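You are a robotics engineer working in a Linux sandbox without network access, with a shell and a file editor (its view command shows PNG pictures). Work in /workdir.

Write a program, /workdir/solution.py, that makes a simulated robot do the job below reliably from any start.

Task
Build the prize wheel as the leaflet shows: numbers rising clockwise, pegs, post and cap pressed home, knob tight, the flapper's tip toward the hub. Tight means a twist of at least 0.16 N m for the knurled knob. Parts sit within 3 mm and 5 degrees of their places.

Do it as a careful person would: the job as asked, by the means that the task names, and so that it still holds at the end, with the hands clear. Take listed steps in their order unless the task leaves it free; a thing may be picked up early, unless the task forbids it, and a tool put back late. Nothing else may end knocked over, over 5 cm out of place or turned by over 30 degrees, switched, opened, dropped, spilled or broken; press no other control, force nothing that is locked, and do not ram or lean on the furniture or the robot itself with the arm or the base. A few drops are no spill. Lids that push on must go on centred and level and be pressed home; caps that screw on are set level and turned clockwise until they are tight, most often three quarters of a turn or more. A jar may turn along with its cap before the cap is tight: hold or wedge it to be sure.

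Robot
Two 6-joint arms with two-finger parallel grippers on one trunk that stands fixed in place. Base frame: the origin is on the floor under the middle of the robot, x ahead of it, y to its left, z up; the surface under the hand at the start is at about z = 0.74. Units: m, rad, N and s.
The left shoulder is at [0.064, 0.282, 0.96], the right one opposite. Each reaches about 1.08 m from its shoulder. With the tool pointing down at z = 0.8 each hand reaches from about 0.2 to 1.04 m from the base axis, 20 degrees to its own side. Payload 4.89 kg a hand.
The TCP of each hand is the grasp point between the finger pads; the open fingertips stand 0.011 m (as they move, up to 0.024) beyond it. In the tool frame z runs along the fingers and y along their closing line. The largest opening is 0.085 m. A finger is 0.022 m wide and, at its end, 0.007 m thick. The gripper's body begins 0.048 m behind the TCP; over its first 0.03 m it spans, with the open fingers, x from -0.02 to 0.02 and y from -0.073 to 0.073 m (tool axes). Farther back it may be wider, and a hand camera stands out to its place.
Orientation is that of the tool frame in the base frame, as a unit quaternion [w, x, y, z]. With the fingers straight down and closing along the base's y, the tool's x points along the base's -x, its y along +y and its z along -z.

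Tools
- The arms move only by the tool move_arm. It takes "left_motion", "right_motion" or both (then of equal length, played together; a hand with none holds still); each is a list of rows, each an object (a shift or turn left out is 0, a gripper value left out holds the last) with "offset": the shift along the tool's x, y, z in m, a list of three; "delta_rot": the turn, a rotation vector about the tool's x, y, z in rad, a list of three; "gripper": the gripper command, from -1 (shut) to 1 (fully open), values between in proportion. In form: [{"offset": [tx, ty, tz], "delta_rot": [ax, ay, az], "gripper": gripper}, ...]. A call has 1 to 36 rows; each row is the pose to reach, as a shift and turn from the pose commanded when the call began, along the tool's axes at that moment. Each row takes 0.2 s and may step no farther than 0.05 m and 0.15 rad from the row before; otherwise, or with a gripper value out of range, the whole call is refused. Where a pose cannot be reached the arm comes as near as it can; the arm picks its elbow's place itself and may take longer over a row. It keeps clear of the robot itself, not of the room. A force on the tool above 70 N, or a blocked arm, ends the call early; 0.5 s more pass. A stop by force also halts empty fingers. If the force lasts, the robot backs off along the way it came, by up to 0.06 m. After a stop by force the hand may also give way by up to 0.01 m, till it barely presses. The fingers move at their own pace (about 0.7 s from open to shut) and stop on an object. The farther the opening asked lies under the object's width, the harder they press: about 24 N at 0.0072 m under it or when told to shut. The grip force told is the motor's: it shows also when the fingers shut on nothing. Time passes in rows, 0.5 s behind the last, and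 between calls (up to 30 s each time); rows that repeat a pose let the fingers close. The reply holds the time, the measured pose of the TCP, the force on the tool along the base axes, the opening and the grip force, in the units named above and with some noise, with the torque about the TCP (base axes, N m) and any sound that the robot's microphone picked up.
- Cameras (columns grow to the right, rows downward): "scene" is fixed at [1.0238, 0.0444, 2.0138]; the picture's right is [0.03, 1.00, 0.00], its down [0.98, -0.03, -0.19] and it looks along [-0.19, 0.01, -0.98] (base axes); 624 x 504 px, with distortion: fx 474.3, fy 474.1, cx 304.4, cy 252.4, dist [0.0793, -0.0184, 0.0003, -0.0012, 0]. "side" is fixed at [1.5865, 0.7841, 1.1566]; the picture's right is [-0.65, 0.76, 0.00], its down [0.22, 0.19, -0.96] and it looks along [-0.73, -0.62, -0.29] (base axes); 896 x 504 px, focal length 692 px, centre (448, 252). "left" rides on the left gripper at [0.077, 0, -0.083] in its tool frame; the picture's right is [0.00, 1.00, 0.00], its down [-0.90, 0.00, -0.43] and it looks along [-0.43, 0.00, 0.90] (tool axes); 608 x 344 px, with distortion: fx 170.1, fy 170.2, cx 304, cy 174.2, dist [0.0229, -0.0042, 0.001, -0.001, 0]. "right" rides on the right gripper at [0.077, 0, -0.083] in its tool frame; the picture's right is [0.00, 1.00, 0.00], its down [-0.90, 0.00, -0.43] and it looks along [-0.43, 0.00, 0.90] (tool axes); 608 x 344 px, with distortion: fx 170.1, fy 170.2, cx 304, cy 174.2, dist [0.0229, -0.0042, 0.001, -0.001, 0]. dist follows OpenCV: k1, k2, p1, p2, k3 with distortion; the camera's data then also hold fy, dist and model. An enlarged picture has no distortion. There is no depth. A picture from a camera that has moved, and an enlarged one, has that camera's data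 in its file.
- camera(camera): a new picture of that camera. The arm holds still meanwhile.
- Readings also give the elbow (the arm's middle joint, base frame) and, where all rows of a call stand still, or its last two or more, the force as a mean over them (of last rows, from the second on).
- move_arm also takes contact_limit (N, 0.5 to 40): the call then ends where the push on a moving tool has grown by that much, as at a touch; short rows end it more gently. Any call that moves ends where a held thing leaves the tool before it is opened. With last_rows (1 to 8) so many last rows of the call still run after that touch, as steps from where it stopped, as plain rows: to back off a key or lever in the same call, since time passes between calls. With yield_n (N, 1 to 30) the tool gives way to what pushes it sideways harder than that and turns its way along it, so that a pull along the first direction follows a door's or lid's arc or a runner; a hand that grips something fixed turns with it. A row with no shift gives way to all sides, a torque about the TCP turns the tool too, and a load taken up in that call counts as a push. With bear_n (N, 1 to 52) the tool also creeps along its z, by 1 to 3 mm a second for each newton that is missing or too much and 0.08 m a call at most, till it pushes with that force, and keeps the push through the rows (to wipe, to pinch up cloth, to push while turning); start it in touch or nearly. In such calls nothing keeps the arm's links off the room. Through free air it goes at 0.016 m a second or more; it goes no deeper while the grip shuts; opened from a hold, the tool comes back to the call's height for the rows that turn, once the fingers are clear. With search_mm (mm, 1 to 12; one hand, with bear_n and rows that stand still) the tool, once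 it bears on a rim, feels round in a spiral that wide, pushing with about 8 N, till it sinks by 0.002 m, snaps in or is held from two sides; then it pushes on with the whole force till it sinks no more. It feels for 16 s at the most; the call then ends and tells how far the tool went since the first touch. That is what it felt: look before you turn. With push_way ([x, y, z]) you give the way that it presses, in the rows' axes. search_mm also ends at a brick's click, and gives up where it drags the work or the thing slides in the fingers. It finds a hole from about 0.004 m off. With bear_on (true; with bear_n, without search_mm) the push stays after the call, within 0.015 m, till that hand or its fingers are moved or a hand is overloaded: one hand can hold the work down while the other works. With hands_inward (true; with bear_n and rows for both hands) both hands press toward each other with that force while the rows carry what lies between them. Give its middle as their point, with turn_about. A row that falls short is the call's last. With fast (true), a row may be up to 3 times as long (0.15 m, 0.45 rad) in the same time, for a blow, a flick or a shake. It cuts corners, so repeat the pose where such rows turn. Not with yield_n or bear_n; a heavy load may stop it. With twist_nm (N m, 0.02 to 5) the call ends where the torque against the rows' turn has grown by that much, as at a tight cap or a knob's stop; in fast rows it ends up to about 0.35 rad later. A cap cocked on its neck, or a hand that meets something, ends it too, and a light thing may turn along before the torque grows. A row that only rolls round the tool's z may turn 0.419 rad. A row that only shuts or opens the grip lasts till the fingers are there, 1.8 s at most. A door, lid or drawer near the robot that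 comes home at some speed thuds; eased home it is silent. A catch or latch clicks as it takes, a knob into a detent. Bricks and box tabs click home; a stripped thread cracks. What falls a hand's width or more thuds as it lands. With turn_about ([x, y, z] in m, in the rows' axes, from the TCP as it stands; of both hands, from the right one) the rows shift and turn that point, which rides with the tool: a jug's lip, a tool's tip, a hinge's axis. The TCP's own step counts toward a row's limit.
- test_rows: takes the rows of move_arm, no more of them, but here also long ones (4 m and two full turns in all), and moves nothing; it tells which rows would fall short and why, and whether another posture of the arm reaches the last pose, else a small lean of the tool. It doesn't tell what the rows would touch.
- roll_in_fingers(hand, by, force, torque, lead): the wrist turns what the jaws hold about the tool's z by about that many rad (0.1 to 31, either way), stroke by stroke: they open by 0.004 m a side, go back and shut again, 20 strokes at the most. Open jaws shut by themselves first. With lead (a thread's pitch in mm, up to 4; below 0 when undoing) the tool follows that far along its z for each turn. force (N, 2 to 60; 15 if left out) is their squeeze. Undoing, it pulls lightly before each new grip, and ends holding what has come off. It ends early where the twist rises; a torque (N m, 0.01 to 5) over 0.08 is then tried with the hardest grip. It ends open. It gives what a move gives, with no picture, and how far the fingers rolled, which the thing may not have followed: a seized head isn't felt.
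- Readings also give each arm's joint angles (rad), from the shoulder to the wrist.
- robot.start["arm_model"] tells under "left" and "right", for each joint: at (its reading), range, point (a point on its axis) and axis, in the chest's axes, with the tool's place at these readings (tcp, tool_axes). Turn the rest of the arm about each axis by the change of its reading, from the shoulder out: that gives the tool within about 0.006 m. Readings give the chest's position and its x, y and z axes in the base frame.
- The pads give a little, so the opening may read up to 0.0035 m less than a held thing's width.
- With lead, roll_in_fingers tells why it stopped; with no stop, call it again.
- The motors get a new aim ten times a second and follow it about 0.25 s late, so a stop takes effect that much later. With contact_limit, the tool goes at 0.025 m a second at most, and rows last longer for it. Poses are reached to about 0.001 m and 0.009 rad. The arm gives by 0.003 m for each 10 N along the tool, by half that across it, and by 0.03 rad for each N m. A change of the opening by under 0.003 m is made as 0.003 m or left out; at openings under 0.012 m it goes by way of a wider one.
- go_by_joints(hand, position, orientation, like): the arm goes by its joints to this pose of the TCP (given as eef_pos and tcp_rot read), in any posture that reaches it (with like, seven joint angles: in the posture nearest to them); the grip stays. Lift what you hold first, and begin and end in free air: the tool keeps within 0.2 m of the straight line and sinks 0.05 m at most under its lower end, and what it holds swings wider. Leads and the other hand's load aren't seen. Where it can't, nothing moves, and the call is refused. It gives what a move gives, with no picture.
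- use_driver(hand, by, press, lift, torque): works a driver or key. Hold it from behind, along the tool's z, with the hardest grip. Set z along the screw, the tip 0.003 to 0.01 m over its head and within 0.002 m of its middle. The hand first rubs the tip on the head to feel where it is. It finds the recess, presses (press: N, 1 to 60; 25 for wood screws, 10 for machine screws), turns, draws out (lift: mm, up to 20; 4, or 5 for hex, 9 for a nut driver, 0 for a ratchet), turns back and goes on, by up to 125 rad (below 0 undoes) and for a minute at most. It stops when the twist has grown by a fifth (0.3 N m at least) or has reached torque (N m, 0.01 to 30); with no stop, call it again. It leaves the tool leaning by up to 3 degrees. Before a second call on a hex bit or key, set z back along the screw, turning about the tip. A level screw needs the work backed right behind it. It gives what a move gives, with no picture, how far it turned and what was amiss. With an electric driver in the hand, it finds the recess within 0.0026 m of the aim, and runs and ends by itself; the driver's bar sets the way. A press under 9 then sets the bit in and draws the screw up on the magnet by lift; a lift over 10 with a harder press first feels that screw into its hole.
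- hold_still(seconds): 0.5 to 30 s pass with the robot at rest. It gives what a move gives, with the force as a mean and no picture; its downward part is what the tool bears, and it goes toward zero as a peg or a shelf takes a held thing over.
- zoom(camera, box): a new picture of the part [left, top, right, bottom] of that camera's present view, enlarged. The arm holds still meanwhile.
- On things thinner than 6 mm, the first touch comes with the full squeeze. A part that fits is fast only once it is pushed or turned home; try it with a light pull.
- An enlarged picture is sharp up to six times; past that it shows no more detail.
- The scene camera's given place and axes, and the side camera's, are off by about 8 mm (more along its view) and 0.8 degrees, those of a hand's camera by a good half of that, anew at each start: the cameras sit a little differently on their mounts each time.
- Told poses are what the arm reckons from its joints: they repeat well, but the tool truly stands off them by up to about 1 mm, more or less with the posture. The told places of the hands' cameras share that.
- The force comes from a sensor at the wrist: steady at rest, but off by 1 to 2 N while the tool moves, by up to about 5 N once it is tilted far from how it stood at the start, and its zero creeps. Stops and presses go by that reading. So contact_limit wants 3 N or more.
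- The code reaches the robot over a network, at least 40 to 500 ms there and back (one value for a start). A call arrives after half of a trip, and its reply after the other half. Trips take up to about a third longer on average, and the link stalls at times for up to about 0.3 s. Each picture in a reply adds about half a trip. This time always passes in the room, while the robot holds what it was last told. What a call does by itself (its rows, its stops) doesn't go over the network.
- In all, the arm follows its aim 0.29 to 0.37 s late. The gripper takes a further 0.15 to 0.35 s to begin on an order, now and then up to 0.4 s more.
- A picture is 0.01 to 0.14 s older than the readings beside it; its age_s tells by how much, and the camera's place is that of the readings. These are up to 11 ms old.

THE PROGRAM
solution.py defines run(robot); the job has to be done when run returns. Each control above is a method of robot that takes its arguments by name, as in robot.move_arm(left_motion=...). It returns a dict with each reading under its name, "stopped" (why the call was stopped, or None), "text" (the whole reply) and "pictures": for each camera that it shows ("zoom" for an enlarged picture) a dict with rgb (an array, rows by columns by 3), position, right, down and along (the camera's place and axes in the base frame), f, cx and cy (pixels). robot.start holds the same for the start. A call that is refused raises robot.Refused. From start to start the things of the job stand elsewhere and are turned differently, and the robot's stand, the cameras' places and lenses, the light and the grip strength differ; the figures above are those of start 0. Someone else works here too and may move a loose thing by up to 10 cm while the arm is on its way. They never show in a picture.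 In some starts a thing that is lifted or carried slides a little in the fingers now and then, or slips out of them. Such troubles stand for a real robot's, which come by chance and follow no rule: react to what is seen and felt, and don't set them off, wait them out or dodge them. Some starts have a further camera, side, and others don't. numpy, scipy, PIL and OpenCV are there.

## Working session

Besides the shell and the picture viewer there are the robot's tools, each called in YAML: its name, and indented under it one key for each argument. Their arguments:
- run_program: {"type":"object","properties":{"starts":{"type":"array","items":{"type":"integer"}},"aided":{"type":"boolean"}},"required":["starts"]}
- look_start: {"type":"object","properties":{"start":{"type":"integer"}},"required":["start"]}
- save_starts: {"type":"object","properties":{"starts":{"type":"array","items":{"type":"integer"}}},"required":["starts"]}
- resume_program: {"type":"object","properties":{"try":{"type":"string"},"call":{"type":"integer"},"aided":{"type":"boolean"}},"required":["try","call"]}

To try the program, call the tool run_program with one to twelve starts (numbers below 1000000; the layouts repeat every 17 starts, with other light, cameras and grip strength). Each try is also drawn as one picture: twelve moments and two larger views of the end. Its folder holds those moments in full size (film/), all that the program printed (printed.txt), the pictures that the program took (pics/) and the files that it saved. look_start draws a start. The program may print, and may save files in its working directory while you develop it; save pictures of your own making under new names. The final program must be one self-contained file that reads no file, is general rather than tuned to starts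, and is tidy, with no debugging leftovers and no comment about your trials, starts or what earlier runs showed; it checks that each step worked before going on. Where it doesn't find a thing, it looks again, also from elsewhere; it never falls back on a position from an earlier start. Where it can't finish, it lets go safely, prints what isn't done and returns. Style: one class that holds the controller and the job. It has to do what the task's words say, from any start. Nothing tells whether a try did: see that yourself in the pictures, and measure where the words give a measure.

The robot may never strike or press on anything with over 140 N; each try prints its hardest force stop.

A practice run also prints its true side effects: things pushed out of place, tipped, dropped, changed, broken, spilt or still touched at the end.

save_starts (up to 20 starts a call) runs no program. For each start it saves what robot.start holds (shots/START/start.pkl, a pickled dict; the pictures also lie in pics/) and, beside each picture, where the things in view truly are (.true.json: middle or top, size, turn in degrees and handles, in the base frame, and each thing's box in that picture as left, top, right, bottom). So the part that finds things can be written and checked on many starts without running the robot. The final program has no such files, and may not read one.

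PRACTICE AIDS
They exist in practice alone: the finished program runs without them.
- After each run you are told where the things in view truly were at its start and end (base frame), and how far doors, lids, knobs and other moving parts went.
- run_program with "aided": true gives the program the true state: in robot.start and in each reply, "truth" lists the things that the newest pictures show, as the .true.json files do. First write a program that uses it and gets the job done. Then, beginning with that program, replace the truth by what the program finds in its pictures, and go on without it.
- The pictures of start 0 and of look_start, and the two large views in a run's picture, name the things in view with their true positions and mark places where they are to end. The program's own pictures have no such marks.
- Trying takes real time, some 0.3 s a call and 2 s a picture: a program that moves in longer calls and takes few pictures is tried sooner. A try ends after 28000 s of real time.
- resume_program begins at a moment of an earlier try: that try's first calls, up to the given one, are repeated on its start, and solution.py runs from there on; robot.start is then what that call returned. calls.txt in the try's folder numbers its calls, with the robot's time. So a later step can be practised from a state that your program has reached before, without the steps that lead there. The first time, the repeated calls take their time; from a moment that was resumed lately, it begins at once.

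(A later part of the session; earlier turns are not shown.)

```bash
cd /workdir && cat src/a_head.py src/b_kit.py src/c_link.py
```

```text
"""Builds the prize wheel of the leaflet with two arms.

The scene camera charts the table, and the hand cameras measure each part and its seat by fitting
known outlines to their pictures. A planner chooses hand, grasp and way. Each part is looked at in
the hand, felt into its seat and checked there before the next step begins.
"""
from types import SimpleNamespace as Record

import cv2
import numpy as np
from scipy.spatial import ConvexHull
from scipy.spatial.transform import Rotation

MM = 0.001
DEG = np.pi / 180
UP = np.array([0.0, 0.0, 1.0])
TABLE = 0.74
HANDS = ("left", "right")


# ---------------------------------------------------------------- rigid poses (4 x 4)

def pose(place=(0, 0, 0), axes=np.eye(3)):
    T = np.eye(4)
    T[:3, :3], T[:3, 3] = axes, place
    return T


def shift(x=0.0, y=0.0, z=0.0):
    return pose((x, y, z))


def turn(x=0.0, y=0.0, z=0.0):
    return pose(axes=cv2.Rodrigues(np.array([x, y, z], float))[0])


def inverse(T):
    return pose(-T[:3, :3].T @ T[:3, 3], T[:3, :3].T)


def carry(T, points):
    return points @ T[:3, :3].T + T[:3, 3]


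def rotvec(T):
    return Rotation.from_matrix(T[..., :3, :3]).as_rotvec()


def nudged(T, twist):
    """T shifted by twist[:3] and turned about its own origin by twist[3:], in outer axes."""
    return pose(T[:3, 3] + twist[:3], turn(*twist[3:])[:3, :3] @ T[:3, :3])


def twist_between(A, B):
    return np.r_[B[:3, 3] - A[:3, 3], rotvec(B @ inverse(A))]


def heading(T):
    return float(np.arctan2(T[1, 0], T[0, 0]))


def wrap(angle, period=2 * np.pi):
    return (angle + period / 2) % period - period / 2


def norm(v):
    return np.linalg.norm(v, axis=-1)


def unit(v):
    return v / np.maximum(norm(v), 1e-12)[..., None]


def polar(radius, angle):
    return np.stack([radius * np.cos(angle), radius * np.sin(angle)], -1)


def spins(count):
    return np.array([turn(z=2 * np.pi * k / count) for k in range(count)])


def grid(*axes):
    return np.stack(np.meshgrid(*axes, indexing="ij"), -1).reshape(-1, len(axes)).astype(float)


def span(reach, step):
    return np.arange(-round(reach / step), round(reach / step) + 1) * step


# ---------------------------------------------------------------- shapes (measures in mm)
# A shape holds edge samples (point, tangent, the normals of the two faces, whether the edge
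# shows also where it is no outline), the cones whose outline depends on the view, and convex
# solids.

def bevels(fineness):
    """Directions to all sides."""
    ways = grid(*[span(fineness, 1)] * 3)
    return unit(ways[np.abs(ways).max(1) == fineness])


def solid(corners, fineness=1):
    """A convex solid as its bounding planes. Those that cut its edges tell the room around it better."""
    normals = np.unique(np.vstack([ConvexHull(corners).equations[:, :3], bevels(fineness)]).round(6), axis=0)
    return Record(corners=corners, normals=normals, offsets=(corners @ normals.T).max(0))


def placed(solids, T):
    return [Record(corners=carry(T, s.corners), normals=s.normals @ T[:3, :3].T,
                   offsets=s.offsets + s.normals @ T[:3, :3].T @ T[:3, 3]) for s in solids]


def shape(edges=(), cones=(), solids=()):
    return Record(edges=np.vstack([np.zeros((0, 13)), *edges]), cones=list(cones), solids=list(solids))


def joined(*shapes):
    return shape([s.edges for s in shapes], [c for s in shapes for c in s.cones],
                 [b for s in shapes for b in s.solids])


def moved(body, T):
    """An upright shape, shifted and turned about the vertical."""
    vectors = [body.edges[:, k:k + 3] @ T[:3, :3].T for k in (3, 6, 9)]
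    cones = [np.r_[carry(T, np.r_[c[:2], 0])[:2], c[2:] + (0, T[2, 3], 0, T[2, 3])] for c in body.cones]
    return shape([np.c_[carry(T, body.edges[:, :3]), *vectors, body.edges[:, 12]]], cones, placed(body.solids, T))


def circle(radius, z, at, below=(0, 1), above=(0, 1), crisp=True):
    count = 12 * int(np.clip(2 + radius // 5.3, 2, 14))
    out = np.c_[polar(1, np.arange(count) * 2 * np.pi / count), np.zeros(count)]
    faces = [out * n[0] + UP * n[1] for n in (below, above)]
    return np.c_[(out * radius + [*at, z]) * MM, np.cross(UP, out), *faces, np.full(count, crisp)]


def ring(radius, z, at=(0, 0), face=1):
    """A hole's mouth or a painted line, on a face that looks up or down."""
    return shape([circle(radius, z, at, (0, face), (0, face))])


def lathe(profile, at=(0, 0), crisp=()):
    """A convex body of revolution; the profile lists (radius, z) from the bottom up."""
    profile = np.array(profile, float)
    steps = np.diff(profile, axis=0)
    normals = [(0, -1), *unit(np.c_[steps[:, 1], -steps[:, 0]]), (0, 1)]
    edges = [circle(r, z, at, normals[k], normals[k + 1], k in crisp) for k, (r, z) in enumerate(profile)]
    cones = [np.r_[at, profile[k], profile[k + 1]] * MM for k in range(len(steps)) if steps[k, 1] > 0.9]
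    rim = polar(1, np.arange(24) * np.pi / 12)
    widest = np.flatnonzero(profile[:, 0] == profile[:, 0].max())[-1]
    rings = (profile[widest, 0], profile[0, 1]), profile[widest], profile[-1]
    if profile[0, 0] < profile[widest, 0] - 0.1:
        rings = profile[0], *rings[1:]
    return shape(edges, cones, [solid(np.vstack([np.c_[rim * r + at, np.full(24, z)] for r, z in rings]) * MM)])


def prism(outline, low, high, spacing=2.0, crisp=True):
    """A convex, anticlockwise outline drawn up from low to high."""
    outline = np.array(outline, float)
    edges = []
    for a, b in zip(outline, np.roll(outline, -1, 0)):
        count = int(norm(b - a) / spacing + 0.77) or 1
        points = a + np.outer((np.arange(count) + 0.5) / count, b - a)
        along = np.r_[unit(b - a), 0]
        for z, face, shows in ((low, -UP, False), (high, UP, crisp)):
            rest = np.r_[along, np.cross(along, UP), face, shows]
            edges.append(np.c_[points * MM, np.full(count, z * MM), np.tile(rest, (count, 1))])
    for before, a, b in zip(np.roll(outline, 1, 0), outline, np.roll(outline, -1, 0)):
        faces = [np.cross(np.r_[unit(d), 0], UP) for d in (a - before, b - a)]
        if faces[0] @ faces[1] < 0.9:
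            edges += [np.r_[np.r_[a, z] * MM, UP, *faces, 0] for z in np.linspace(low, high, 6)[1:-1]]
    corners = [np.r_[p, z] for p in outline for z in (low, high)]
    return shape(edges, solids=[solid(np.array(corners) * MM)])


def block(x, y, z, spacing=2.0, crisp=True):
    return prism([(x[0], y[0]), (x[1], y[0]), (x[1], y[1]), (x[0], y[1])], *z, spacing, crisp)


def hidden(solids, points, eye, margin=0.3 * MM):
    """Which points have one of the solids between them and the eye."""
    out = np.zeros(len(points), bool)
    rays = eye - points
    for s in solids:
        beyond = s.normals @ eye > s.offsets - margin
        room = s.offsets - margin - points @ s.normals.T
        near = np.flatnonzero(~(room[:, beyond] < 0).any(1))
        rate = rays[near] @ s.normals.T
        t = room[near] / np.where(np.abs(rate) < 1e-12, 1e-12, rate)
        out[near] |= np.where(rate < 0, t, 0).max(1) < np.where(rate >= 0, t, 1).min(1)
    return out


def gaps(solids, centres, radii, most):
    """The free room between each sphere and the solids, up to most."""
    out = np.full(len(centres), most)
    low, high = ((centres + sign * (radii + most)[:, None]).T.copy() for sign in (-1, 1))
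    for s in solids:
        near = np.flatnonzero(low[2] < s.corners[:, 2].max())
        for k in (0, 1):
            near = near[(low[k, near] < s.corners[:, k].max()) & (high[k, near] > s.corners[:, k].min())]
        out[near] = np.minimum(out[near], (centres[near] @ s.normals.T - s.offsets).max(1) - radii[near])
    return out


def outline_of(body, eye):
    """Points and tangents of the edges that a shape shows to an eye in its frame."""
    e = body.edges
    first, second = (((eye - e[:, :3]) * e[:, k:k + 3]).sum(1) > 0 for k in (6, 9))
    rows = [e[(first != second) | (first & (e[:, 12] > 0)), :6]]
    for x, y, r0, z0, r1, z1 in body.cones:
        away = eye[:2] - (x, y)
        cosine = (r0 + (r1 - r0) / (z1 - z0) * (eye[2] - z0)) / max(norm(away), 1e-9)
        if abs(cosine) < 1:
            count = int((z1 - z0) / (1.3 * MM)) + 1
            for angle in np.arctan2(away[1], away[0]) + np.array([-1, 1]) * np.arccos(cosine):
                a, b = (np.r_[polar(r, angle) + (x, y), z] for r, z in ((r0, z0), (r1, z1)))
                points = a + np.outer((np.arange(count) + 0.5) / count, b - a)
                rows.append(np.c_[points, np.tile(unit(b - a), (count, 1))])
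    rows = np.vstack(rows)
    rows = rows[~hidden(body.solids, rows[:, :3], eye)]
    return rows[:, :3], rows[:, 3:]


# ---------------------------------------------------------------- the robot

MIRROR = dict(left=np.array([1, -1, 1]), right=np.ones(3))  # the left arm is the right one's mirror image
SHOULDER = np.array([0.06, -0.42, 0.96])
UPPER_ARM, FOREARM, WRIST_ASIDE, WRIST_LINK, HAND_LENGTH = 0.425, 0.392, 0.134, 0.1, 0.242
JOINT_LIMITS = np.array([(-1.6, 1.6), (-0.7, 1.85), (0.22, 2.6), (-1.25, 1.25), (0.4, 2.74), (-3.0, 3.0)]).T
DOWN = pose(axes=np.diag([-1.0, 1.0, -1.0]))
PARKED = {hand: shift(*MIRROR[hand] * (0.42, -0.45, 1.12)) @ DOWN for hand in HANDS}
# Spheres along upper arm, elbow, forearm and wrist: shares of the two long limbs, the offset to the
# inner side, the share of the wrist's link, and the radius with a margin.
ARM_SPHERES = np.array([*[(k, 0, 0.138, 0, 0.074) for k in np.linspace(0.45, 1, 10)],
                        *[(1, 0, k, 0, 0.064 + 0.07 * k) for k in (0.03, 0.065, 0.1)],
                        *[(1, k, 0.007, 0, 0.05) for k in np.linspace(0.1, 0.9, 9)], (1, 1, 0, 0, 0.072),
                        *[(1, 1, k, 0, 0.055) for k in (-0.025, 0.05, 0.09)],
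                        *[(1, 1, 0.134, k, 0.055) for k in (-0.25, 0.1, 0.5, 1.1)]])
HOVER, CLOSE, WAY_ROOM = 50 * MM, 14 * MM, 20 * MM
TURN_COST, STAGE_COST, DRAG_COST, GRAZE_COST = 1.0, 2.5, 5.0, 6.0
ROW_SHIFT, ROW_TURN = 40 * MM, 0.12
GIVE = np.array([0.15, 0.15, 0.3]) * MM  # of the arm, for each newton
OPEN, PAD_HALF = 85.2 * MM, 11 * MM
GROUND = placed(block((-2000, 2000), (-2000, 2000), (-99, 0), 999).solids, shift(z=TABLE))
HAND = block((-22, 22), (-75, 75), (-85, 25)).solids + block((-60, 100), (-50, 50), (-300, -80)).solids
# What each arm has to keep clear of: the bench, and the other arm with its parked hand.
BODY = {hand: block((-300, 180), (-600, 600), (0, 800), 999).solids + block((-200, 170), across, (800, 1450), 999).solids
        + placed(HAND, PARKED[other]) + placed(HAND, shift(z=-0.12) @ PARKED[other])
        for hand, other, across in (("left", "right", (-550, -180)), ("right", "left", (180, 550)))}


def fingertip(width):
    """How far the fingers reach beyond the TCP at this opening."""
    return (np.sqrt(57.15 ** 2 - (width / MM / 2 - 6.3) ** 2) - 33.3) * MM


def hand_spheres(width):
    """Spheres (x, y, z, radius) that fill the hand; all but the fingers' hold a margin."""
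    y, tip = width / MM / 2, fingertip(width) / MM
    side = [(x, y + 3.3, tip - 3.3 - back, 3.3) for x in (-7.7, -2.6, 2.6, 7.7) for back in (0, 5, 10, 16, 23, 30)]
    side += [(x, y + 8.3, tip - back, 5) for x in (-2.5, 2.5) for back in (11, 18, 26, 34)]
    side += [(x, y + out, tip - back, 12) for x in (-6, 6) for out, back in ((9, 47), (23, 54))]
    side += [(0, y / 2 + 16, tip - 65, 24), (0, y / 2 + 30, tip - 72, 24), (0, 50, -80, 28), (0, 14, -70, 25),
             (-38, 14, -102, 27), (83, 14, -101, 26)]
    middle = [(55, 0, -112, 24), (0, 0, -112, 48), *[(0, 0, -back, 50) for back in (150, 190, 230, 270)]]
    return np.vstack([side, np.array(side) * (1, -1, 1, 1), middle]) * MM


def fingers(width):
    """Solids around the fingers, which hide things from the hand's camera."""
    y, tip = width / MM / 2, fingertip(width) / MM
    parts = ((12, [(y - 0.8, tip + 1), (y + 8, tip + 1), (y + 15, tip - 6), (y + 15, tip - 40), (y - 0.8, tip - 40)]),
             (21, [(y - 3, tip - 36), (y + 30, tip - 40), (76, -70), (0, -70), (0, -47)]))
    return [solid(np.array([(x, side * y, z) for x in (-half, half) for y, z in outline]) * MM)
            for side in (-1, 1) for half, outline in parts]


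# ---------------------------------------------------------------- the kit (measures in mm)

SOCKET, PEG_CIRCLE, SEGMENT_CIRCLE, POST_IN_RACK = 142, 109.4, 73, 112
HOLES = polar(PEG_CIRCLE, np.arange(6) * 60 * DEG)

BASE = joined(lathe([(94, 0), (95, 1), (95, 10), (94.4, 11.4), (93, 12)]),
              block((80, 130), (-17.4, 17.4), (0, 12.3), crisp=False),
              lathe([(18, 0), (18, 21), (17, 22)], (SOCKET, 0)), ring(4.3, 22, (SOCKET, 0)),
              shape(solids=lathe([(92, 12), (30, 22)]).solids),
              lathe([(5, 22), (5, 72)]), lathe([(4.2, 72), (4.2, 82.5), (3, 84)]))
BEARING = joined(lathe([(23.4, 0), (24, 0.6), (24, 9.2), (23.2, 10)]), ring(23.2, 10), ring(6.7, 10))
WHEEL = joined(lathe([(118, 0), (118, 12)], crisp=(1,)), lathe([(19, 12), (19, 23.2), (18.2, 24)]),
               ring(5.8, 24))
MOUTHS = joined(*[ring(3.1, 12, at) for at in HOLES])
RIBS = shape([moved(block((42, 98), (-1.4, 1.4), (12, 14.5), 3.0, False), spin).edges for spin in spins(6)])
SEGMENT = prism(np.vstack([polar(98.5, np.linspace(-28.8, 28.8, 13) * DEG), [(45.8, 24), (45.8, -24)]])
                - (SEGMENT_CIRCLE, 0), 0, 11.4)
PEG = joined(lathe([(1.8, 0), (3, 1.5), (3, 10)]), lathe([(5, 10), (5, 34.3), (3.7, 36)]))
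COVER = joined(lathe([(55, 0), (55, 4.2), (54.4, 4.8)]), ring(47, 4.8), ring(50, 4.8),
               lathe([(19.8, 4.8), (19.8, 15.2), (19, 16)]), ring(5.8, 16))
KNOB = joined(lathe([(15.3, 0), (16.3, 1), (16.3, 11.5), (14.4, 14.7), (7.2, 17)]), ring(4.6, 0, face=-1))
POST = joined(lathe([(2.6, -14), (4, -12.5), (4, 0)]), lathe([(8, 0), (8, 35)], crisp=(1,)),
              lathe([(3.5, 35), (3.5, 51), (2.2, 53)]))
FLAPPER = joined(lathe([(9.8, 0), (10.5, 0.8), (10.5, 9.3), (9.8, 10)]), ring(3.9, 10),
                 prism([(5, -8.3), (39.6, -1), (39.6, 1), (5, 8.3)], 0, 10, 1.3, False))
CAP = lathe([(8.3, 0), (9, 0.7), (9, 12), (4.9, 15.7)])
RACK = block((-133, 133), (-15, 15), (0, 15))
LEAN = turn(y=61 * DEG)
LEAFLET = shape([block((-308, 0), (-210, 210), (-2, 0), 5.0).edges], solids=[
    solid(np.array([(x, y, z) for x, z in ((0, 0), (-308, 0), (-118, -212)) for y in (-210, 210)]) * MM, 3)])

# Brightness, red over green and green over blue, as log ratios to the bare table: middle and spread.
COLOURS = dict(
    red=((-0.95, 1.35, 0.1), (0.7, 0.65, 0.45)), yellow=((-0.42, 0.14, 1.65), (0.35, 0.15, 0.65)),
    green=((-0.86, -1.45, 0.4), (0.45, 0.65, 0.3)), white=((0.33, -0.05, -0.1), (0.2, 0.07, 0.08)),
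    blue=((-0.7, -1.15, -0.77), (0.45, 0.55, 0.35)), orange=((-0.6, 0.6, 1.25), (0.45, 0.2, 0.7)),
    wood=((-0.3, 0.165, 0.45), (0.6, 0.1, 0.3)), brass=((-0.7, 0.16, 1.05), (1.2, 0.2, 0.72)),
    steel=((-0.45, -0.13, -0.19), (1.1, 0.11, 0.12)), black=((-1.35, -0.07, -0.15), (0.8, 0.28, 0.38)),
    enamel=((-1.05, -0.58, 0.0), (0.75, 0.48, 0.22)), teak=((-0.6, 0.25, 0.16), (0.8, 0.15, 0.3)),
< truncated lines 316-337 >
...place, and so do a fingertip's pulls, in these
    directions. A part that is upside down has to be laid down righted before it can be fitted."""
    corners = np.vstack([s.corners for s in body.solids])
    holds = [Record(**{**vars(hold), "tool": inverse(rest) @ hold.tool, "square": inverse(rest) @ hold.square, "rough": k > 0})
             for k, some in enumerate((holds, rough)) for hold in some]
    return Record(body=body, colour=colour, turns=turns, holds=holds, rest=rest, pulls=np.array(pulls) * DEG,
                  lying=abs(rest[2, 2]) < 0.1, righted=righted, corners=corners, radius=norm(carry(rest, corners)[:, :2]).max())


def tipped(height, angle, middle):
    """How a part rests that is tipped by an angle, with a point of its axis at a height."""
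    return shift(z=height * MM) @ turn(y=angle * DEG) @ shift(z=-middle * MM)


PEG_HOLDS = grasps(10, 0.8, (0, 180), (0, 15, 25, 35, 45), (9, 0)) + grasps(10, 0.8, (0, 180), (0, 20), (-2, 0)) \
    + [hold for y in (-7, 0, 7) for hold in grasps(36, 1, (90, 270), (0,), (-2, y))] \
    + grasps(36, 0.8, (90, 270), (20, 40), (-2, 0))
PEG_ROUGH = [hold for x in (-3, 4, 11) for askew in (-32, -16, 16, 32)
             for hold in grasps(10, 0.8, (0, 180), (0, 15, 30, 45), (x, 0), askew)] \
    + [hold for x in (-12, 18) for askew in (-20, 0, 20) for hold in grasps(10, 0.8, (0, 180), (0,), (x, 0), askew)] \
    + [hold for width, x in ((6, -16), (10, -8), (10, 12)) for askew in (-22, 0, 22)
       for hold in grasps(width, 0.8, (0, 180), (40,), (x, 0), askew)]
SEGMENTS = [f"segment {k + 1}" for k in range(6)]
PEGS = [f"peg {k + 1}" for k in range(6)]
MAST = ["post", "flapper", "cap"]
KINDS = dict(
    base=kind(BASE, "enamel", 24),
    wheel=kind(WHEEL, "wood", 1, grasps(38, 14)),
    rack=kind(RACK, "teak", 72),
    leaflet=kind(LEAFLET, None, 48, rest=LEAN),
    cover=kind(COVER, "black", 1, grasps(39.6, 6.8)),
    **{name: kind(SEGMENT, colour, 36, grasps(52.7, 5.5, (90, 270), at=(-0.9, 0)))
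       for name, colour in zip(SEGMENTS, ("red", "yellow", "green", "white", "blue", "orange"))},
    post=kind(POST, "steel", 1, grasps(16, 27, tilts=(0, 12, 24)), rest=shift(z=15 * MM), pulls=()),
    bearing=kind(BEARING, "steel", 1, grasps(48, 1.8), grasps(48, 0.8, tilts=(38, 48), pad=4)),
    knob=kind(KNOB, "brass", 1, grasps(32.6, 3.5), grasps(32.6, 0.8, tilts=(38, 48), pad=9)),
    flapper=kind(FLAPPER, "red", 24, grasps(21, 1.8, (0, 180))),
    cap=kind(CAP, "rubber", 1, grasps(18, 2.5), grasps(18, 0.8, tilts=(38, 48), pad=9), pulls=()),
    **dict.fromkeys(PEGS, kind(PEG, "brass", 24, PEG_HOLDS, PEG_ROUGH, tipped(5, 90, 20), pulls=())))
# The other ways in which a part may come to rest when it has fallen.
FALLEN = dict(
    post=[kind(POST, "steel", 24, grasps(16, 1, (0, 180), (0, 25, 35, 45), (6, 0)),
               [hold for x in (-10, 8) for askew in (-25, 0, 25) for hold in grasps(16, 1, (0, 180), (0, 35), (x, 0), askew)],
               tipped(8, 90, 20), pulls=())],
    knob=[kind(KNOB, "brass", 24, grasps(32.6, 6, (0, 180), (0, 45), (9, 0)), rest=tipped(16.3, 90, 8), pulls=()),
          kind(KNOB, "brass", 1, grasps(32.6, 1, tilts=(45,), pad=0), rest=tipped(0, 180, 17), righted=tipped(16.3, 90, 8))],
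    flapper=[kind(FLAPPER, "red", 24, rest=shift(-14 * MM, 5 * MM, 10.5 * MM) @ turn(y=13.8 * DEG) @ turn(x=90 * DEG), pulls=(90, 270))],
    cap=[kind(CAP, "rubber", 24, grasps(18, 1, (0, 180), (0, 35, 45), (5, 0)), rest=tipped(9, 90, 8), pulls=()),
         kind(CAP, "rubber", 24, grasps(18, 1, (0, 180), (25, 35), (-1, 0), pad=0), rest=tipped(9, 139, 8), pulls=(), righted=tipped(9, 90, 8)),
         kind(CAP, "rubber", 1, grasps(18, 1, tilts=(45,), pad=3), rest=tipped(0, 180, 15.7), pulls=(), righted=tipped(9, 90, 8))])

# Where each part belongs: on which thing, and the poses in its frame that would do.
ROUND = spins(24)
SEATS = dict(
    bearing=("base", shift(z=22 * MM) @ ROUND),
    wheel=("base", shift(z=32 * MM) @ ROUND),
    cover=("base", shift(z=56 * MM) @ ROUND),
    knob=("base", shift(z=72 * MM) @ ROUND),
    post=("base", shift(SOCKET * MM, 0, 21.5 * MM) @ ROUND),
    flapper=("post", np.array([shift(z=35 * MM) @ turn(z=np.pi)])),
    cap=("post", shift(z=45 * MM) @ ROUND),
    **dict.fromkeys(SEGMENTS, ("wheel", turn(z=30 * DEG) @ spins(6) @ shift(SEGMENT_CIRCLE * MM, 0, 12 * MM))),
    **dict.fromkeys(PEGS, ("wheel", np.vstack([shift(*at * MM, 2 * MM) @ ROUND for at in HOLES]))))
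# Heights over each part's seat: where it first meets a rim, under which it has gone in, to which the hand
# lowers it at most, and under which a pushing fingertip shows it to be home, if it is pressed or screwed there.
FITTINGS = {name: Record(entry=entry * MM, within=within * MM, lowest=lowest * MM, home=home and home * MM)
            for names, entry, within, lowest, home in (
                (["bearing"], 62, 4, -8, None), (["wheel"], 52, 4, -8, None), (SEGMENTS, 4, 2.2, -8, None),
                (PEGS, 10, 3, -8, -2.8), (["cover"], 28, 4, -8, None), (["knob"], 12, 10.8, -8, 6),
                (["post"], 14, 6, -8, 1), (["flapper"], 18, 5, -8, None), (["cap"], 8, 5, 3, 1)) for name in names}
THREAD_LEAD, TIGHT, WHEEL_PLAY = 1.25, 0.24, 0.7 * MM
# The pushes that a part gets till it is home: the force, and the reach of a wiggle that frees it if it is cocked.
WIGGLE = polar(np.sin(np.arange(30) * 36 * DEG), np.arange(30) * 6 * DEG)
PUSHES = [(12, 0), (20, 0), (24, 1.2 * MM), (30, 1.7 * MM), (36, 2 * MM)]
# Grasps for turning the things that are fitted, each with the alike poses that it may be taken in.
HANDLES = {name: Record(width=holds[0].width, tools=np.vstack([poses @ hold.tool for hold in holds])) for name, poses, holds in (
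    ("hub", ROUND, grasps(38, 18, tilts=(0,))), ("peg", spins(6), grasps(10, 26, (0, 180), (0,), (PEG_CIRCLE, 0))),
    ("knob", ROUND, grasps(32.6, 5.5, tilts=(0,))), ("flapper", spins(2), grasps(21, 1.8, tilts=(0, 12))))}
# How a part may have moved between the pads, in the tool's axes: how unlikely that is, the twists
# to try, and the likely rest of the twist.
ASIDE = span(1 * MM, 0.5 * MM)
SLIPS = [(doubt, twists, np.c_[[x * MM, 0.5 * MM, z * MM, 0.003, swing, 0.02]]) for doubt, twists, x, z, swing in (
    (0.0, grid(span(2.1 * MM, 0.5 * MM), ASIDE) @ [(0.78, 0, 0.62, 0, 0, 0), (0, 1, 0, 0, 0, 0)], 0.5, 0.2, 0.003),
    (0.03, grid(span(10 * MM, 0.7 * MM), ASIDE, *[[0]] * 4), 2, 0.2, 0.003),
    (0.06, grid([0], ASIDE, span(10 * MM, 0.7 * MM), [0], [0], [0]), 0.2, 2, 0.003),
    (0.18, grid(span(10 * MM, 1 * MM), [0], span(9 * MM, 1.5 * MM), [0], span(0.24, 0.06), [0]), 2, 2, 0.05))]
STEPS = [["bearing"], ["wheel"], *[[name] for name in SEGMENTS], PEGS, ["cover"], ["knob"], ["post"], ["flapper"], ["cap"]]
MOST_SETBACKS, MOST_MOVES = 10, 40  # for one part
SKIRT = lathe([(118, -32), (118, 0)]).solids + lathe([(103, 12), (103, 16)]).solids
BUILT = lathe([(121, 0), (121, 46)]).solids + lathe([(116, 46), (116, 72)]).solids

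# ---------------------------------------------------------------- pictures

COLOUR_PLANES = np.array([[0.25, 0.25, 0.25], [0.9, -0.9, 0], [0.5, 0.5, -1.0]], np.float32)
TONE_PLANES = np.array([[1 / 3, 1 / 3, 1 / 3], [1, -1, 0], [0, 1, -1]], np.float32)
DARK, GAMMA, EDGE_FLOOR, PIXEL_SHIFT = 14, 1.5, 0.012, -0.5
CELL, CHART_CORNER, CHART_SIZE, CHART_LEVEL = 2 * MM, np.array([0.1, -0.85]), (600, 850), TABLE + 9 * MM



class Trouble(Exception):
    """A step did not work out."""


class WheelBuilder:
    """The controller and the job."""

    def __init__(self, robot):
        self.robot = robot
        self.reading = dict(robot.start)
        self.lens = {camera: self.view_of(robot.start["pictures"][camera]) for camera in ("scene", *HANDS)}
        self.mount = {hand: inverse(self.tool(hand)) @ self.lens[hand].told for hand in HANDS}
        self.trim = dict.fromkeys(self.lens, np.eye(4))  # from each camera's told pose to its true one
        self.unloaded = dict.fromkeys(HANDS, np.zeros(3))  # the force that each hand reads in free air
        self.things = {}
        self.held = None
        self.home = set()  # the parts that are pressed or screwed home
        self.focus = None  # the part that is being fitted or pressed
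        self.table = None
        self.ghosts = []  # places where a close look did not bear the scene camera out
        self.doubt = 0  # setbacks since the last progress; they make the planner try other ways
        self.chance = np.random.default_rng(0)

    def set_thing(self, name, T, seat=None):
        """Records where a thing is. A seat is its pose on the thing that carries it."""
        skirt = SKIRT if name == "wheel" and seat is not None else []
        sort = self.sort_at(name, T)
        self.things[name] = Record(T=T, seat=seat, sort=sort, solids=placed(sort.body.solids + skirt, T))
        for other, thing in self.things.items():
            if thing.seat is not None and SEATS[other][0] == name:
                self.set_thing(other, T @ thing.seat, thing.seat)

    def move_thing(self, name, T):
        seat = self.things[name].seat
        self.set_thing(name, T, seat if seat is None else inverse(self.things[SEATS[name][0]].T) @ T)

    def forget(self, name):
        self.things.pop(name, None)
        self.home.discard(name)

    def fitted(self, name):
        return name in self.things and self.things[name].seat is not None

    @staticmethod
    def sort_at(name, T):
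        return min([KINDS[name], *FALLEN.get(name, ())], key=lambda sort: abs(sort.rest[2, 2] - T[2, 2]))

    def sorts(self, name):
        """The ways in which a loose part may rest. It may have fallen over if its step has had a setback."""
        return [KINDS[name], *(FALLEN.get(name, ()) if self.doubt and name in self.due() else ())]

    # ------------------------------------------------------------ moving

    def call(self, control, **arguments):
        try:
            reply = getattr(self.robot, control)(**arguments)
        except self.robot.Refused as refusal:
            raise Trouble(f"{control} was refused: {refusal}")
        self.reading.update(reply)
        if "snap" in str(reply.get("heard")):
            self.home.add(self.focus)
        if self.held:
            name, hand = self.held.name, self.held.hand
            self.set_thing(name, self.tool(hand) @ self.held.grip)
            if "left the tool" in str(reply.get("stopped")) or self.width(hand) < self.held.width - 5 * MM:
                self.note("DROP", name, self.things[name].T)
                self.held = None
                self.forget(name)
                raise Trouble(f"the {name} slipped out of the fingers")
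        return reply

    def tool(self, hand):
        return pose(self.reading[hand + "_eef_pos"], Rotation.from_quat(np.roll(self.reading[hand + "_tcp_rot"], -1)).as_matrix())

    def width(self, hand):
        return self.reading[hand + "_width"]

    def force(self, hand):
        return self.reading[hand + "_force"] - self.unloaded[hand]

    def rows(self, hand, tools, width=None):
        local = inverse(self.tool(hand)) @ np.array(tools)
        grip = {} if width is None else dict(gripper=float(np.clip(2 * width / OPEN - 1, -1, 1)))
        return [dict(offset=T[:3, 3].tolist(), delta_rot=w.tolist(), **grip) for T, w in zip(local, rotvec(local))]

    def move(self, hand, tools, width=None, **options):
        """Plays one row for each pose. Returns whether a touch ended it, as was asked."""
        stopped = self.call("move_arm", **{hand + "_motion": self.rows(hand, tools, width)}, **options)["stopped"]
        if stopped and "as was asked" not in stopped and "search_mm" not in options:
            raise Trouble(f"the {hand} hand was {stopped}")
        return bool(stopped)

    def follow(self, hand, way, width=None, pace=1.0, **options):
        """Moves the tool along a list of close poses. Returns whether a touch ended it."""
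        way = np.array(way)
        steps = np.maximum(norm(np.diff(way[:, :3, 3], axis=0)) / ROW_SHIFT,
                           norm(rotvec(way[1:] @ np.linalg.inv(way[:-1]))) / ROW_TURN) / pace
        done = np.r_[0, np.cumsum(steps + 1e-9)]
        marks = np.interp(np.linspace(0, done[-1], int(done[-1]) + 2)[1:], done, np.arange(len(way)))
        tools = [nudged(way[k], twist_between(way[k], way[k + 1]) * (mark - k))
                 for mark, k in zip(marks, np.minimum(np.int32(marks), len(way) - 2))]
        while tools:
            near = norm(rotvec(inverse(self.tool(hand)) @ np.array(tools[:35]))) < 2.0
            count = np.r_[near, False].argmin()
            batch, tools = tools[:count], tools[count:]
            if self.move(hand, batch + batch[-1:], width, **options):
                return True
            if norm(self.tool(hand)[:3, 3] - batch[-1][:3, 3]) > 8 * MM and not options:
                raise Trouble(f"the {hand} hand fell short")
        return False

    def slide(self, hand, goal, width=None, **options):
        """Moves the tool in a straight line. Returns whether a touch ended it."""
        return self.follow(hand, self.line(self.tool(hand), goal), width, **options)

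    def go(self, hand, way, width=None, pace=1.0):
        """Moves the tool through free air, along a way or straight to a pose."""
        self.follow(hand, way if way.ndim == 3 else self.line(self.tool(hand), way), width, pace)
        self.unloaded[hand] = np.array(self.reading[hand + "_force"])

    def grip(self, hand, width):
        self.move(hand, [self.tool(hand)], width)

    def relax(self, hand):
        """Takes back the push of the arm, which gives like a spring."""
        for _ in range(3):
            if norm(self.force(hand)) > 3:
                self.move(hand, [shift(*self.force(hand) * GIVE) @ self.tool(hand)] * 2)

    def travel(self, hand, goal, width=None):
        """Parks the other hand and brings this one to a pose, over or around all things."""
        other = HANDS[hand == "left"]
        if norm(twist_between(self.tool(other), PARKED[other])) > 0.03:
            self.go(other, self.route(other, PARKED[other], self.width(other)))
        off = twist_between(self.tool(hand), goal)
        if norm(off[:3]) > 2 * MM or norm(off[3:]) > 0.02 or (width is not None and abs(width - self.width(hand)) > 4 * MM):
            self.go(hand, self.route(hand, goal, max(self.width(hand), width or 0)), width)

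    def park(self):
        self.travel("left", PARKED["left"])

    def rise(self):
        """Lifts both hands from where they start and parks them, clear of the view and of all things."""
        motions = {}
        for hand in HANDS:
            start, end = self.tool(hand), PARKED[hand]
            top = pose((*start[:2, 3], end[2, 3]), start[:3, :3])
            tools = [nudged(a, twist_between(a, b) * k / count) for a, b, count in ((start, top, 4), (top, end, 12))
                     for k in range(1, count + 1)]
            motions[hand + "_motion"] = self.rows(hand, tools + [end])
        self.call("move_arm", **motions)
```

```bash
cd /workdir && cat src/d_arm.py src/z_dev.py
```

```text
    # ------------------------------------------------------------ the arms and the room around them

    @staticmethod
    def joints_for(hand, tools):
        """Pan, lift, elbow, pitch, bend and roll that give the tool these poses, elbow up."""
        x, z, place = (tools[..., :3, k] * MIRROR[hand] for k in (0, 2, 3))
        wrist = place - HAND_LENGTH * z - SHOULDER
        pan = np.arctan2(wrist[..., 1], wrist[..., 0]) - np.arcsin(WRIST_ASIDE / np.maximum(norm(wrist[..., :2]), WRIST_ASIDE))
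        out = np.stack([np.cos(pan), np.sin(pan), 0 * pan], -1)
        bend = np.arccos(np.clip((z * np.cross(UP, out)).sum(-1), -1, 1))
        pitch = np.arctan2(-(z * out).sum(-1), -z[..., 2])
        back = np.sin(pitch)[..., None] * UP - np.cos(pitch)[..., None] * out
        far, high = ((wrist + WRIST_LINK * back) * out).sum(-1), wrist[..., 2] + WRIST_LINK * back[..., 2]
        elbow = np.arccos(np.clip((far ** 2 + high ** 2 - UPPER_ARM ** 2 - FOREARM ** 2) / (2 * UPPER_ARM * FOREARM), -1, 1))
        lift = np.arctan2(far, high) - np.arctan2(FOREARM * np.sin(elbow), UPPER_ARM + FOREARM * np.cos(elbow))
        roll = np.arctan2((z * np.cross(back, x)).sum(-1), (back * x).sum(-1))
        return np.stack([pan, lift, elbow, pitch, bend, roll], -1)

    @staticmethod
    def arm_at(hand, joints):
        """The tool's poses at rows of joints, and the centres of the spheres that fill the arm."""
        (s1, s2, _, s4, s5, s6), (c1, c2, _, c4, c5, c6) = np.sin(joints).T[..., None], np.cos(joints).T[..., None]
        slope = joints[:, 1:3].sum(1)[:, None]
        out, aside = np.c_[c1, s1, 0 * c1], np.c_[-s1, c1, 0 * c1]
        upper, fore = UPPER_ARM * (s2 * out + c2 * UP), FOREARM * (np.sin(slope) * out + np.cos(slope) * UP)
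        link = c4 * out - s4 * UP
        z = c5 * aside - s5 * (s4 * out + c4 * UP)
        x = -c6 * link - s6 * np.cross(z, link)
        limbs = np.stack([upper, fore, aside, WRIST_LINK * link], 1)
        place = SHOULDER + upper + fore + WRIST_ASIDE * aside + WRIST_LINK * link + HAND_LENGTH * z
        x, z, place = (v * MIRROR[hand] for v in (x, z, place))
        tools = np.tile(np.eye(4), (len(joints), 1, 1))
        tools[:, :3] = np.stack([x, np.cross(z, x), z, place], -1)
        return tools, (SHOULDER + ARM_SPHERES[:, :4] @ limbs) * MIRROR[hand]

    def in_range(self, joints):
        return ((joints > JOINT_LIMITS[0]) & (joints < JOINT_LIMITS[1])).all(-1)

    def solids(self, without=()):
        return [s for name, thing in self.things.items() if name not in without for s in thing.solids]

    def room(self, hand, tools, spheres, solids, most=12 * MM):
        """The free room around each sphere of the hand and the arm, at each pose of the tool."""
        centres = np.concatenate([spheres[:, :3] @ tools[:, :3, :3].transpose(0, 2, 1) + tools[:, None, :3, 3],
                                  self.arm_at(hand, self.joints_for(hand, tools))[1]], 1)
        radii = np.r_[spheres[:, 3], ARM_SPHERES[:, 4]]
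        room = gaps(solids + BODY[hand], centres.reshape(-1, 3), np.tile(radii, len(tools)), most).reshape(centres.shape[:2])
        over_table = centres[..., 2] - radii - TABLE - np.where(radii > 40 * MM, 15 * MM, 0)
        return np.where((over_table < 0) | (radii > 20 * MM), np.minimum(room, over_table), room)

    def effort(self, hand, tools, width, solids):
        """How awkward it is to bring the tool straight down to each pose; infinite where it can't be done."""
        joints, above = self.joints_for(hand, tools), self.joints_for(hand, shift(z=HOVER) @ tools)
        able = self.in_range(joints) & self.in_range(above) & (np.abs(joints - above)[:, 5] < 1)
        cost = np.full(len(tools), np.inf)
        if able.any():
            spheres = hand_spheres(width)
            wanted = np.r_[np.maximum(2 * MM + 0.08 * norm(spheres[:, :3]), 5 * MM), [26 * MM] * len(ARM_SPHERES)]
            room = self.room(hand, tools[able], spheres, solids, 26 * MM)
            tight = np.maximum(1 - room / wanted, 0) ** 3
            _, _, elbow, _, bend, roll = joints[able].T
            posture = 0.02 * roll ** 2 + 0.3 * (bend - np.pi / 2) ** 2 + 2 * np.maximum(elbow - 2.2, 0) \
                + 2 * np.maximum(0.55 - np.minimum(elbow, above[able, 2]), 0)
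            blocked = (room < np.where(wanted > 20 * MM, -9 * MM, 0.8 * MM)).any(1)
            cost[able] = np.where(blocked, np.inf, posture + 0.1 * tight.sum(1) + 1.5 * tight[:, wanted > 8 * MM].max(1)
                                  + GRAZE_COST * (room.min(1) < 0.8 * MM))
        return cost + 0.4 * self.doubt * self.chance.random(len(cost))

    def possible(self, hand, tool, width, solids):
        """Whether a pose that differs a little from the planned one will still do."""
        return self.in_range(self.joints_for(hand, tool)) and self.room(hand, tool[None], hand_spheres(width), solids).min() > -4 * MM

    @staticmethod
    def line(start, goal):
        twist = twist_between(start, goal)
        count = int(max(norm(twist[:3]) / (5 * MM), norm(twist[3:]) / 0.03)) + 1
        return np.array([nudged(start, twist * k / count) for k in range(count + 1)])

    def column(self, hand, tool, height):
        """The joints that raise the tool to a height: straight up, but inward where the arm is too short."""
        joints = self.joints_for(hand, self.line(tool, shift(z=max(height - tool[2, 3], 0)) @ tool))
        joints[:, 1:3] += np.maximum(min(0.3, joints[0, 2]) - joints[:, 2:3], 0) * (-0.48, 1)
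        return joints

    def load_spheres(self):
        """Spheres, in the tool's frame, around the part that is held."""
        edges = KINDS[self.held.name].body.edges[:, :3]
        points = carry(self.held.grip, edges[::len(edges) // 100 + 1])
        return np.c_[points, np.full(len(points), 1 * MM)]

    def route(self, hand, goal, width):
        """The lowest free way to the goal: up, over by the joints, and down."""
        start, spheres, solids = self.tool(hand), hand_spheres(width), self.solids()
        if self.held and self.held.hand == hand:
            spheres, solids = np.vstack([spheres, self.load_spheres()]), self.solids([self.held.name])
        ways = []
        for height in TABLE + np.array([0.0, 0.1, 0.13, 0.16, 0.2, 0.25, 0.31, 0.38, 0.45]):
            up, down = self.column(hand, start, height), self.column(hand, goal, height)[::-1]
            count = int(np.abs(down[0] - up[-1]) @ (1, 0.7, 0.5, 0.4, 0.3, 0.15) / 0.012) + 2
            way = self.arm_at(hand, np.vstack([up, np.linspace(up[-1], down[0], count), down]))[0]
            room = self.room(hand, way, spheres, solids + GROUND, WAY_ROOM).min(1)
            gone = np.r_[0, np.cumsum(norm(np.diff(way[:, :3, 3], axis=0)))]
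            wanted = np.minimum(np.minimum(room[0] + 0.1 * gone, room[-1] + 0.1 * (gone[-1] - gone)), WAY_ROOM)
            ways.append(((room - wanted).min(), room.min() - min(room[0], room[-1], 3 * MM), way))
            if ways[-1][0] > -2 * MM:
                return way
        _, spare, way = max(ways, key=lambda entry: entry[1] + 0.1 * entry[0])
        if spare < -2 * MM:
            raise Trouble(f"the {hand} hand has no free way")
        return way



# ======== development hooks (not part of the final program)
import base64, pickle, time, traceback, zlib
np.set_printoptions(precision=2, suppress=True, linewidth=200)
STATE = None
STOP = None


class Dev(WheelBuilder):
    calls = 0
    shots = 0
    truth = {}

    def call(self, control, **arguments):
        self.calls += 1
        reply = super().call(control, **arguments)
        if reply.get("stopped"):
            print("   stop:", str(reply["stopped"])[:110])
        if reply.get("heard"):
            print("[%d] heard" % self.calls, reply["heard"], self.focus)
        if reply.get("truth"):
            self.truth = reply["truth"]
        return reply

    def rise(self):
        if not STATE:
            super().rise()

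    def note(self, *args):
        out, T = [], None
        for a in args:
            if isinstance(a, np.ndarray) and a.shape == (4, 4):
                T = a
                out.append("(%.1f %.1f %.1f h%.1f t%.1f)" % (*(a[:3, 3] * 1000 - (0, 0, 740)), heading(a) / DEG, np.arccos(min(a[2, 2], 1)) / DEG))
            elif isinstance(a, Record) and hasattr(a, "rgb"):
                im = np.clip(np.maximum(a.rgb, 0) ** (1 / GAMMA) * 255 - 14, 0, 255).astype(np.uint8)[:, :, ::-1].copy()
                for p in self.seen_edges(a, KINDS[args[1]].body, T)[1]:
                    cv2.circle(im, (int(p[0] * 16), int(p[1] * 16)), 10, (255, 0, 255), -1, cv2.LINE_AA, 4)
                self.shots += 1
                tag = "v%03d_%s_%s" % (self.shots, args[0], args[1].replace(" ", ""))
                cv2.imwrite(tag + ".jpg", im)
                keep = {**vars(a), "rgb": a.rgb.astype(np.float16)}
                pickle.dump((keep, args[1], T, {n: (t.T, t.seat) for n, t in self.things.items()}, self.held and vars(self.held), {h: self.tool(h) for h in HANDS}), open(tag + ".pkl", "wb"))
                out.append("v%03d" % self.shots)
            elif isinstance(a, Record) and hasattr(a, "step"):
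                out.append("%s %s DRAG %s cost %.1f" % (a.name, a.hand, a.step[:2, 3], a.cost))
            elif isinstance(a, Record):
                out.append("%s %s %s tilt %d w%.0f cost %.1f turn %d %s" % (a.name, a.hand, "rough" * a.hold.rough, round(a.hold.tilt / DEG), a.hold.width / MM, a.cost, round(getattr(a, "turn", 0) / DEG), a.place[:2, 3] if hasattr(a, "place") else ""))
            elif isinstance(a, float):
                out.append("%.4g" % a)
            elif isinstance(a, np.ndarray) and args[0] in ('calibrate', 'adjust') and a.shape == (3,):
                out.append(str(a * 1000))
            else:
                out.append(str(a))
        if args[0] != "find":
            print("[%d %.0fs]" % (self.calls, self.reading["time"]), *out)

    def checkpoint(self):
        keep = {k: v for k, v in vars(self).items() if k not in ("robot", "lens")}
        keep["reading"] = {k: v for k, v in self.reading.items() if k != "pictures"}
        keep["things"] = {n: (t.T, t.seat) for n, t in self.things.items()}
        keep["lens"] = {c: Record(**{**vars(v), "rgb": None}) for c, v in self.lens.items()}
        pickle.dump(keep, open("state%04d.pkl" % self.calls, "wb"))
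        print("== checkpoint", self.calls, "real %.0f" % (time.time() - BEGAN))
        if STOP and self.fitted(STOP):
            raise KeyboardInterrupt


def run(robot):
    global BEGAN
    BEGAN = time.time()
    if STATE:
        job = Dev.__new__(Dev)
        vars(job).update(pickle.loads(zlib.decompress(base64.b64decode(STATE))))
        job.robot, things, job.things = robot, job.things, {}
        for name, (T, seat) in things.items():
            job.set_thing(name, T, seat)
        job.reading.update(robot.start)
    else:
        job = Dev(robot)
    try:
        job.build()
    except KeyboardInterrupt:
        pass
    except Exception:
        print(traceback.format_exc()[-700:])
    print("real %.0f s, %d calls" % (time.time() - BEGAN, job.calls))
    print("\n" * 1900)
```

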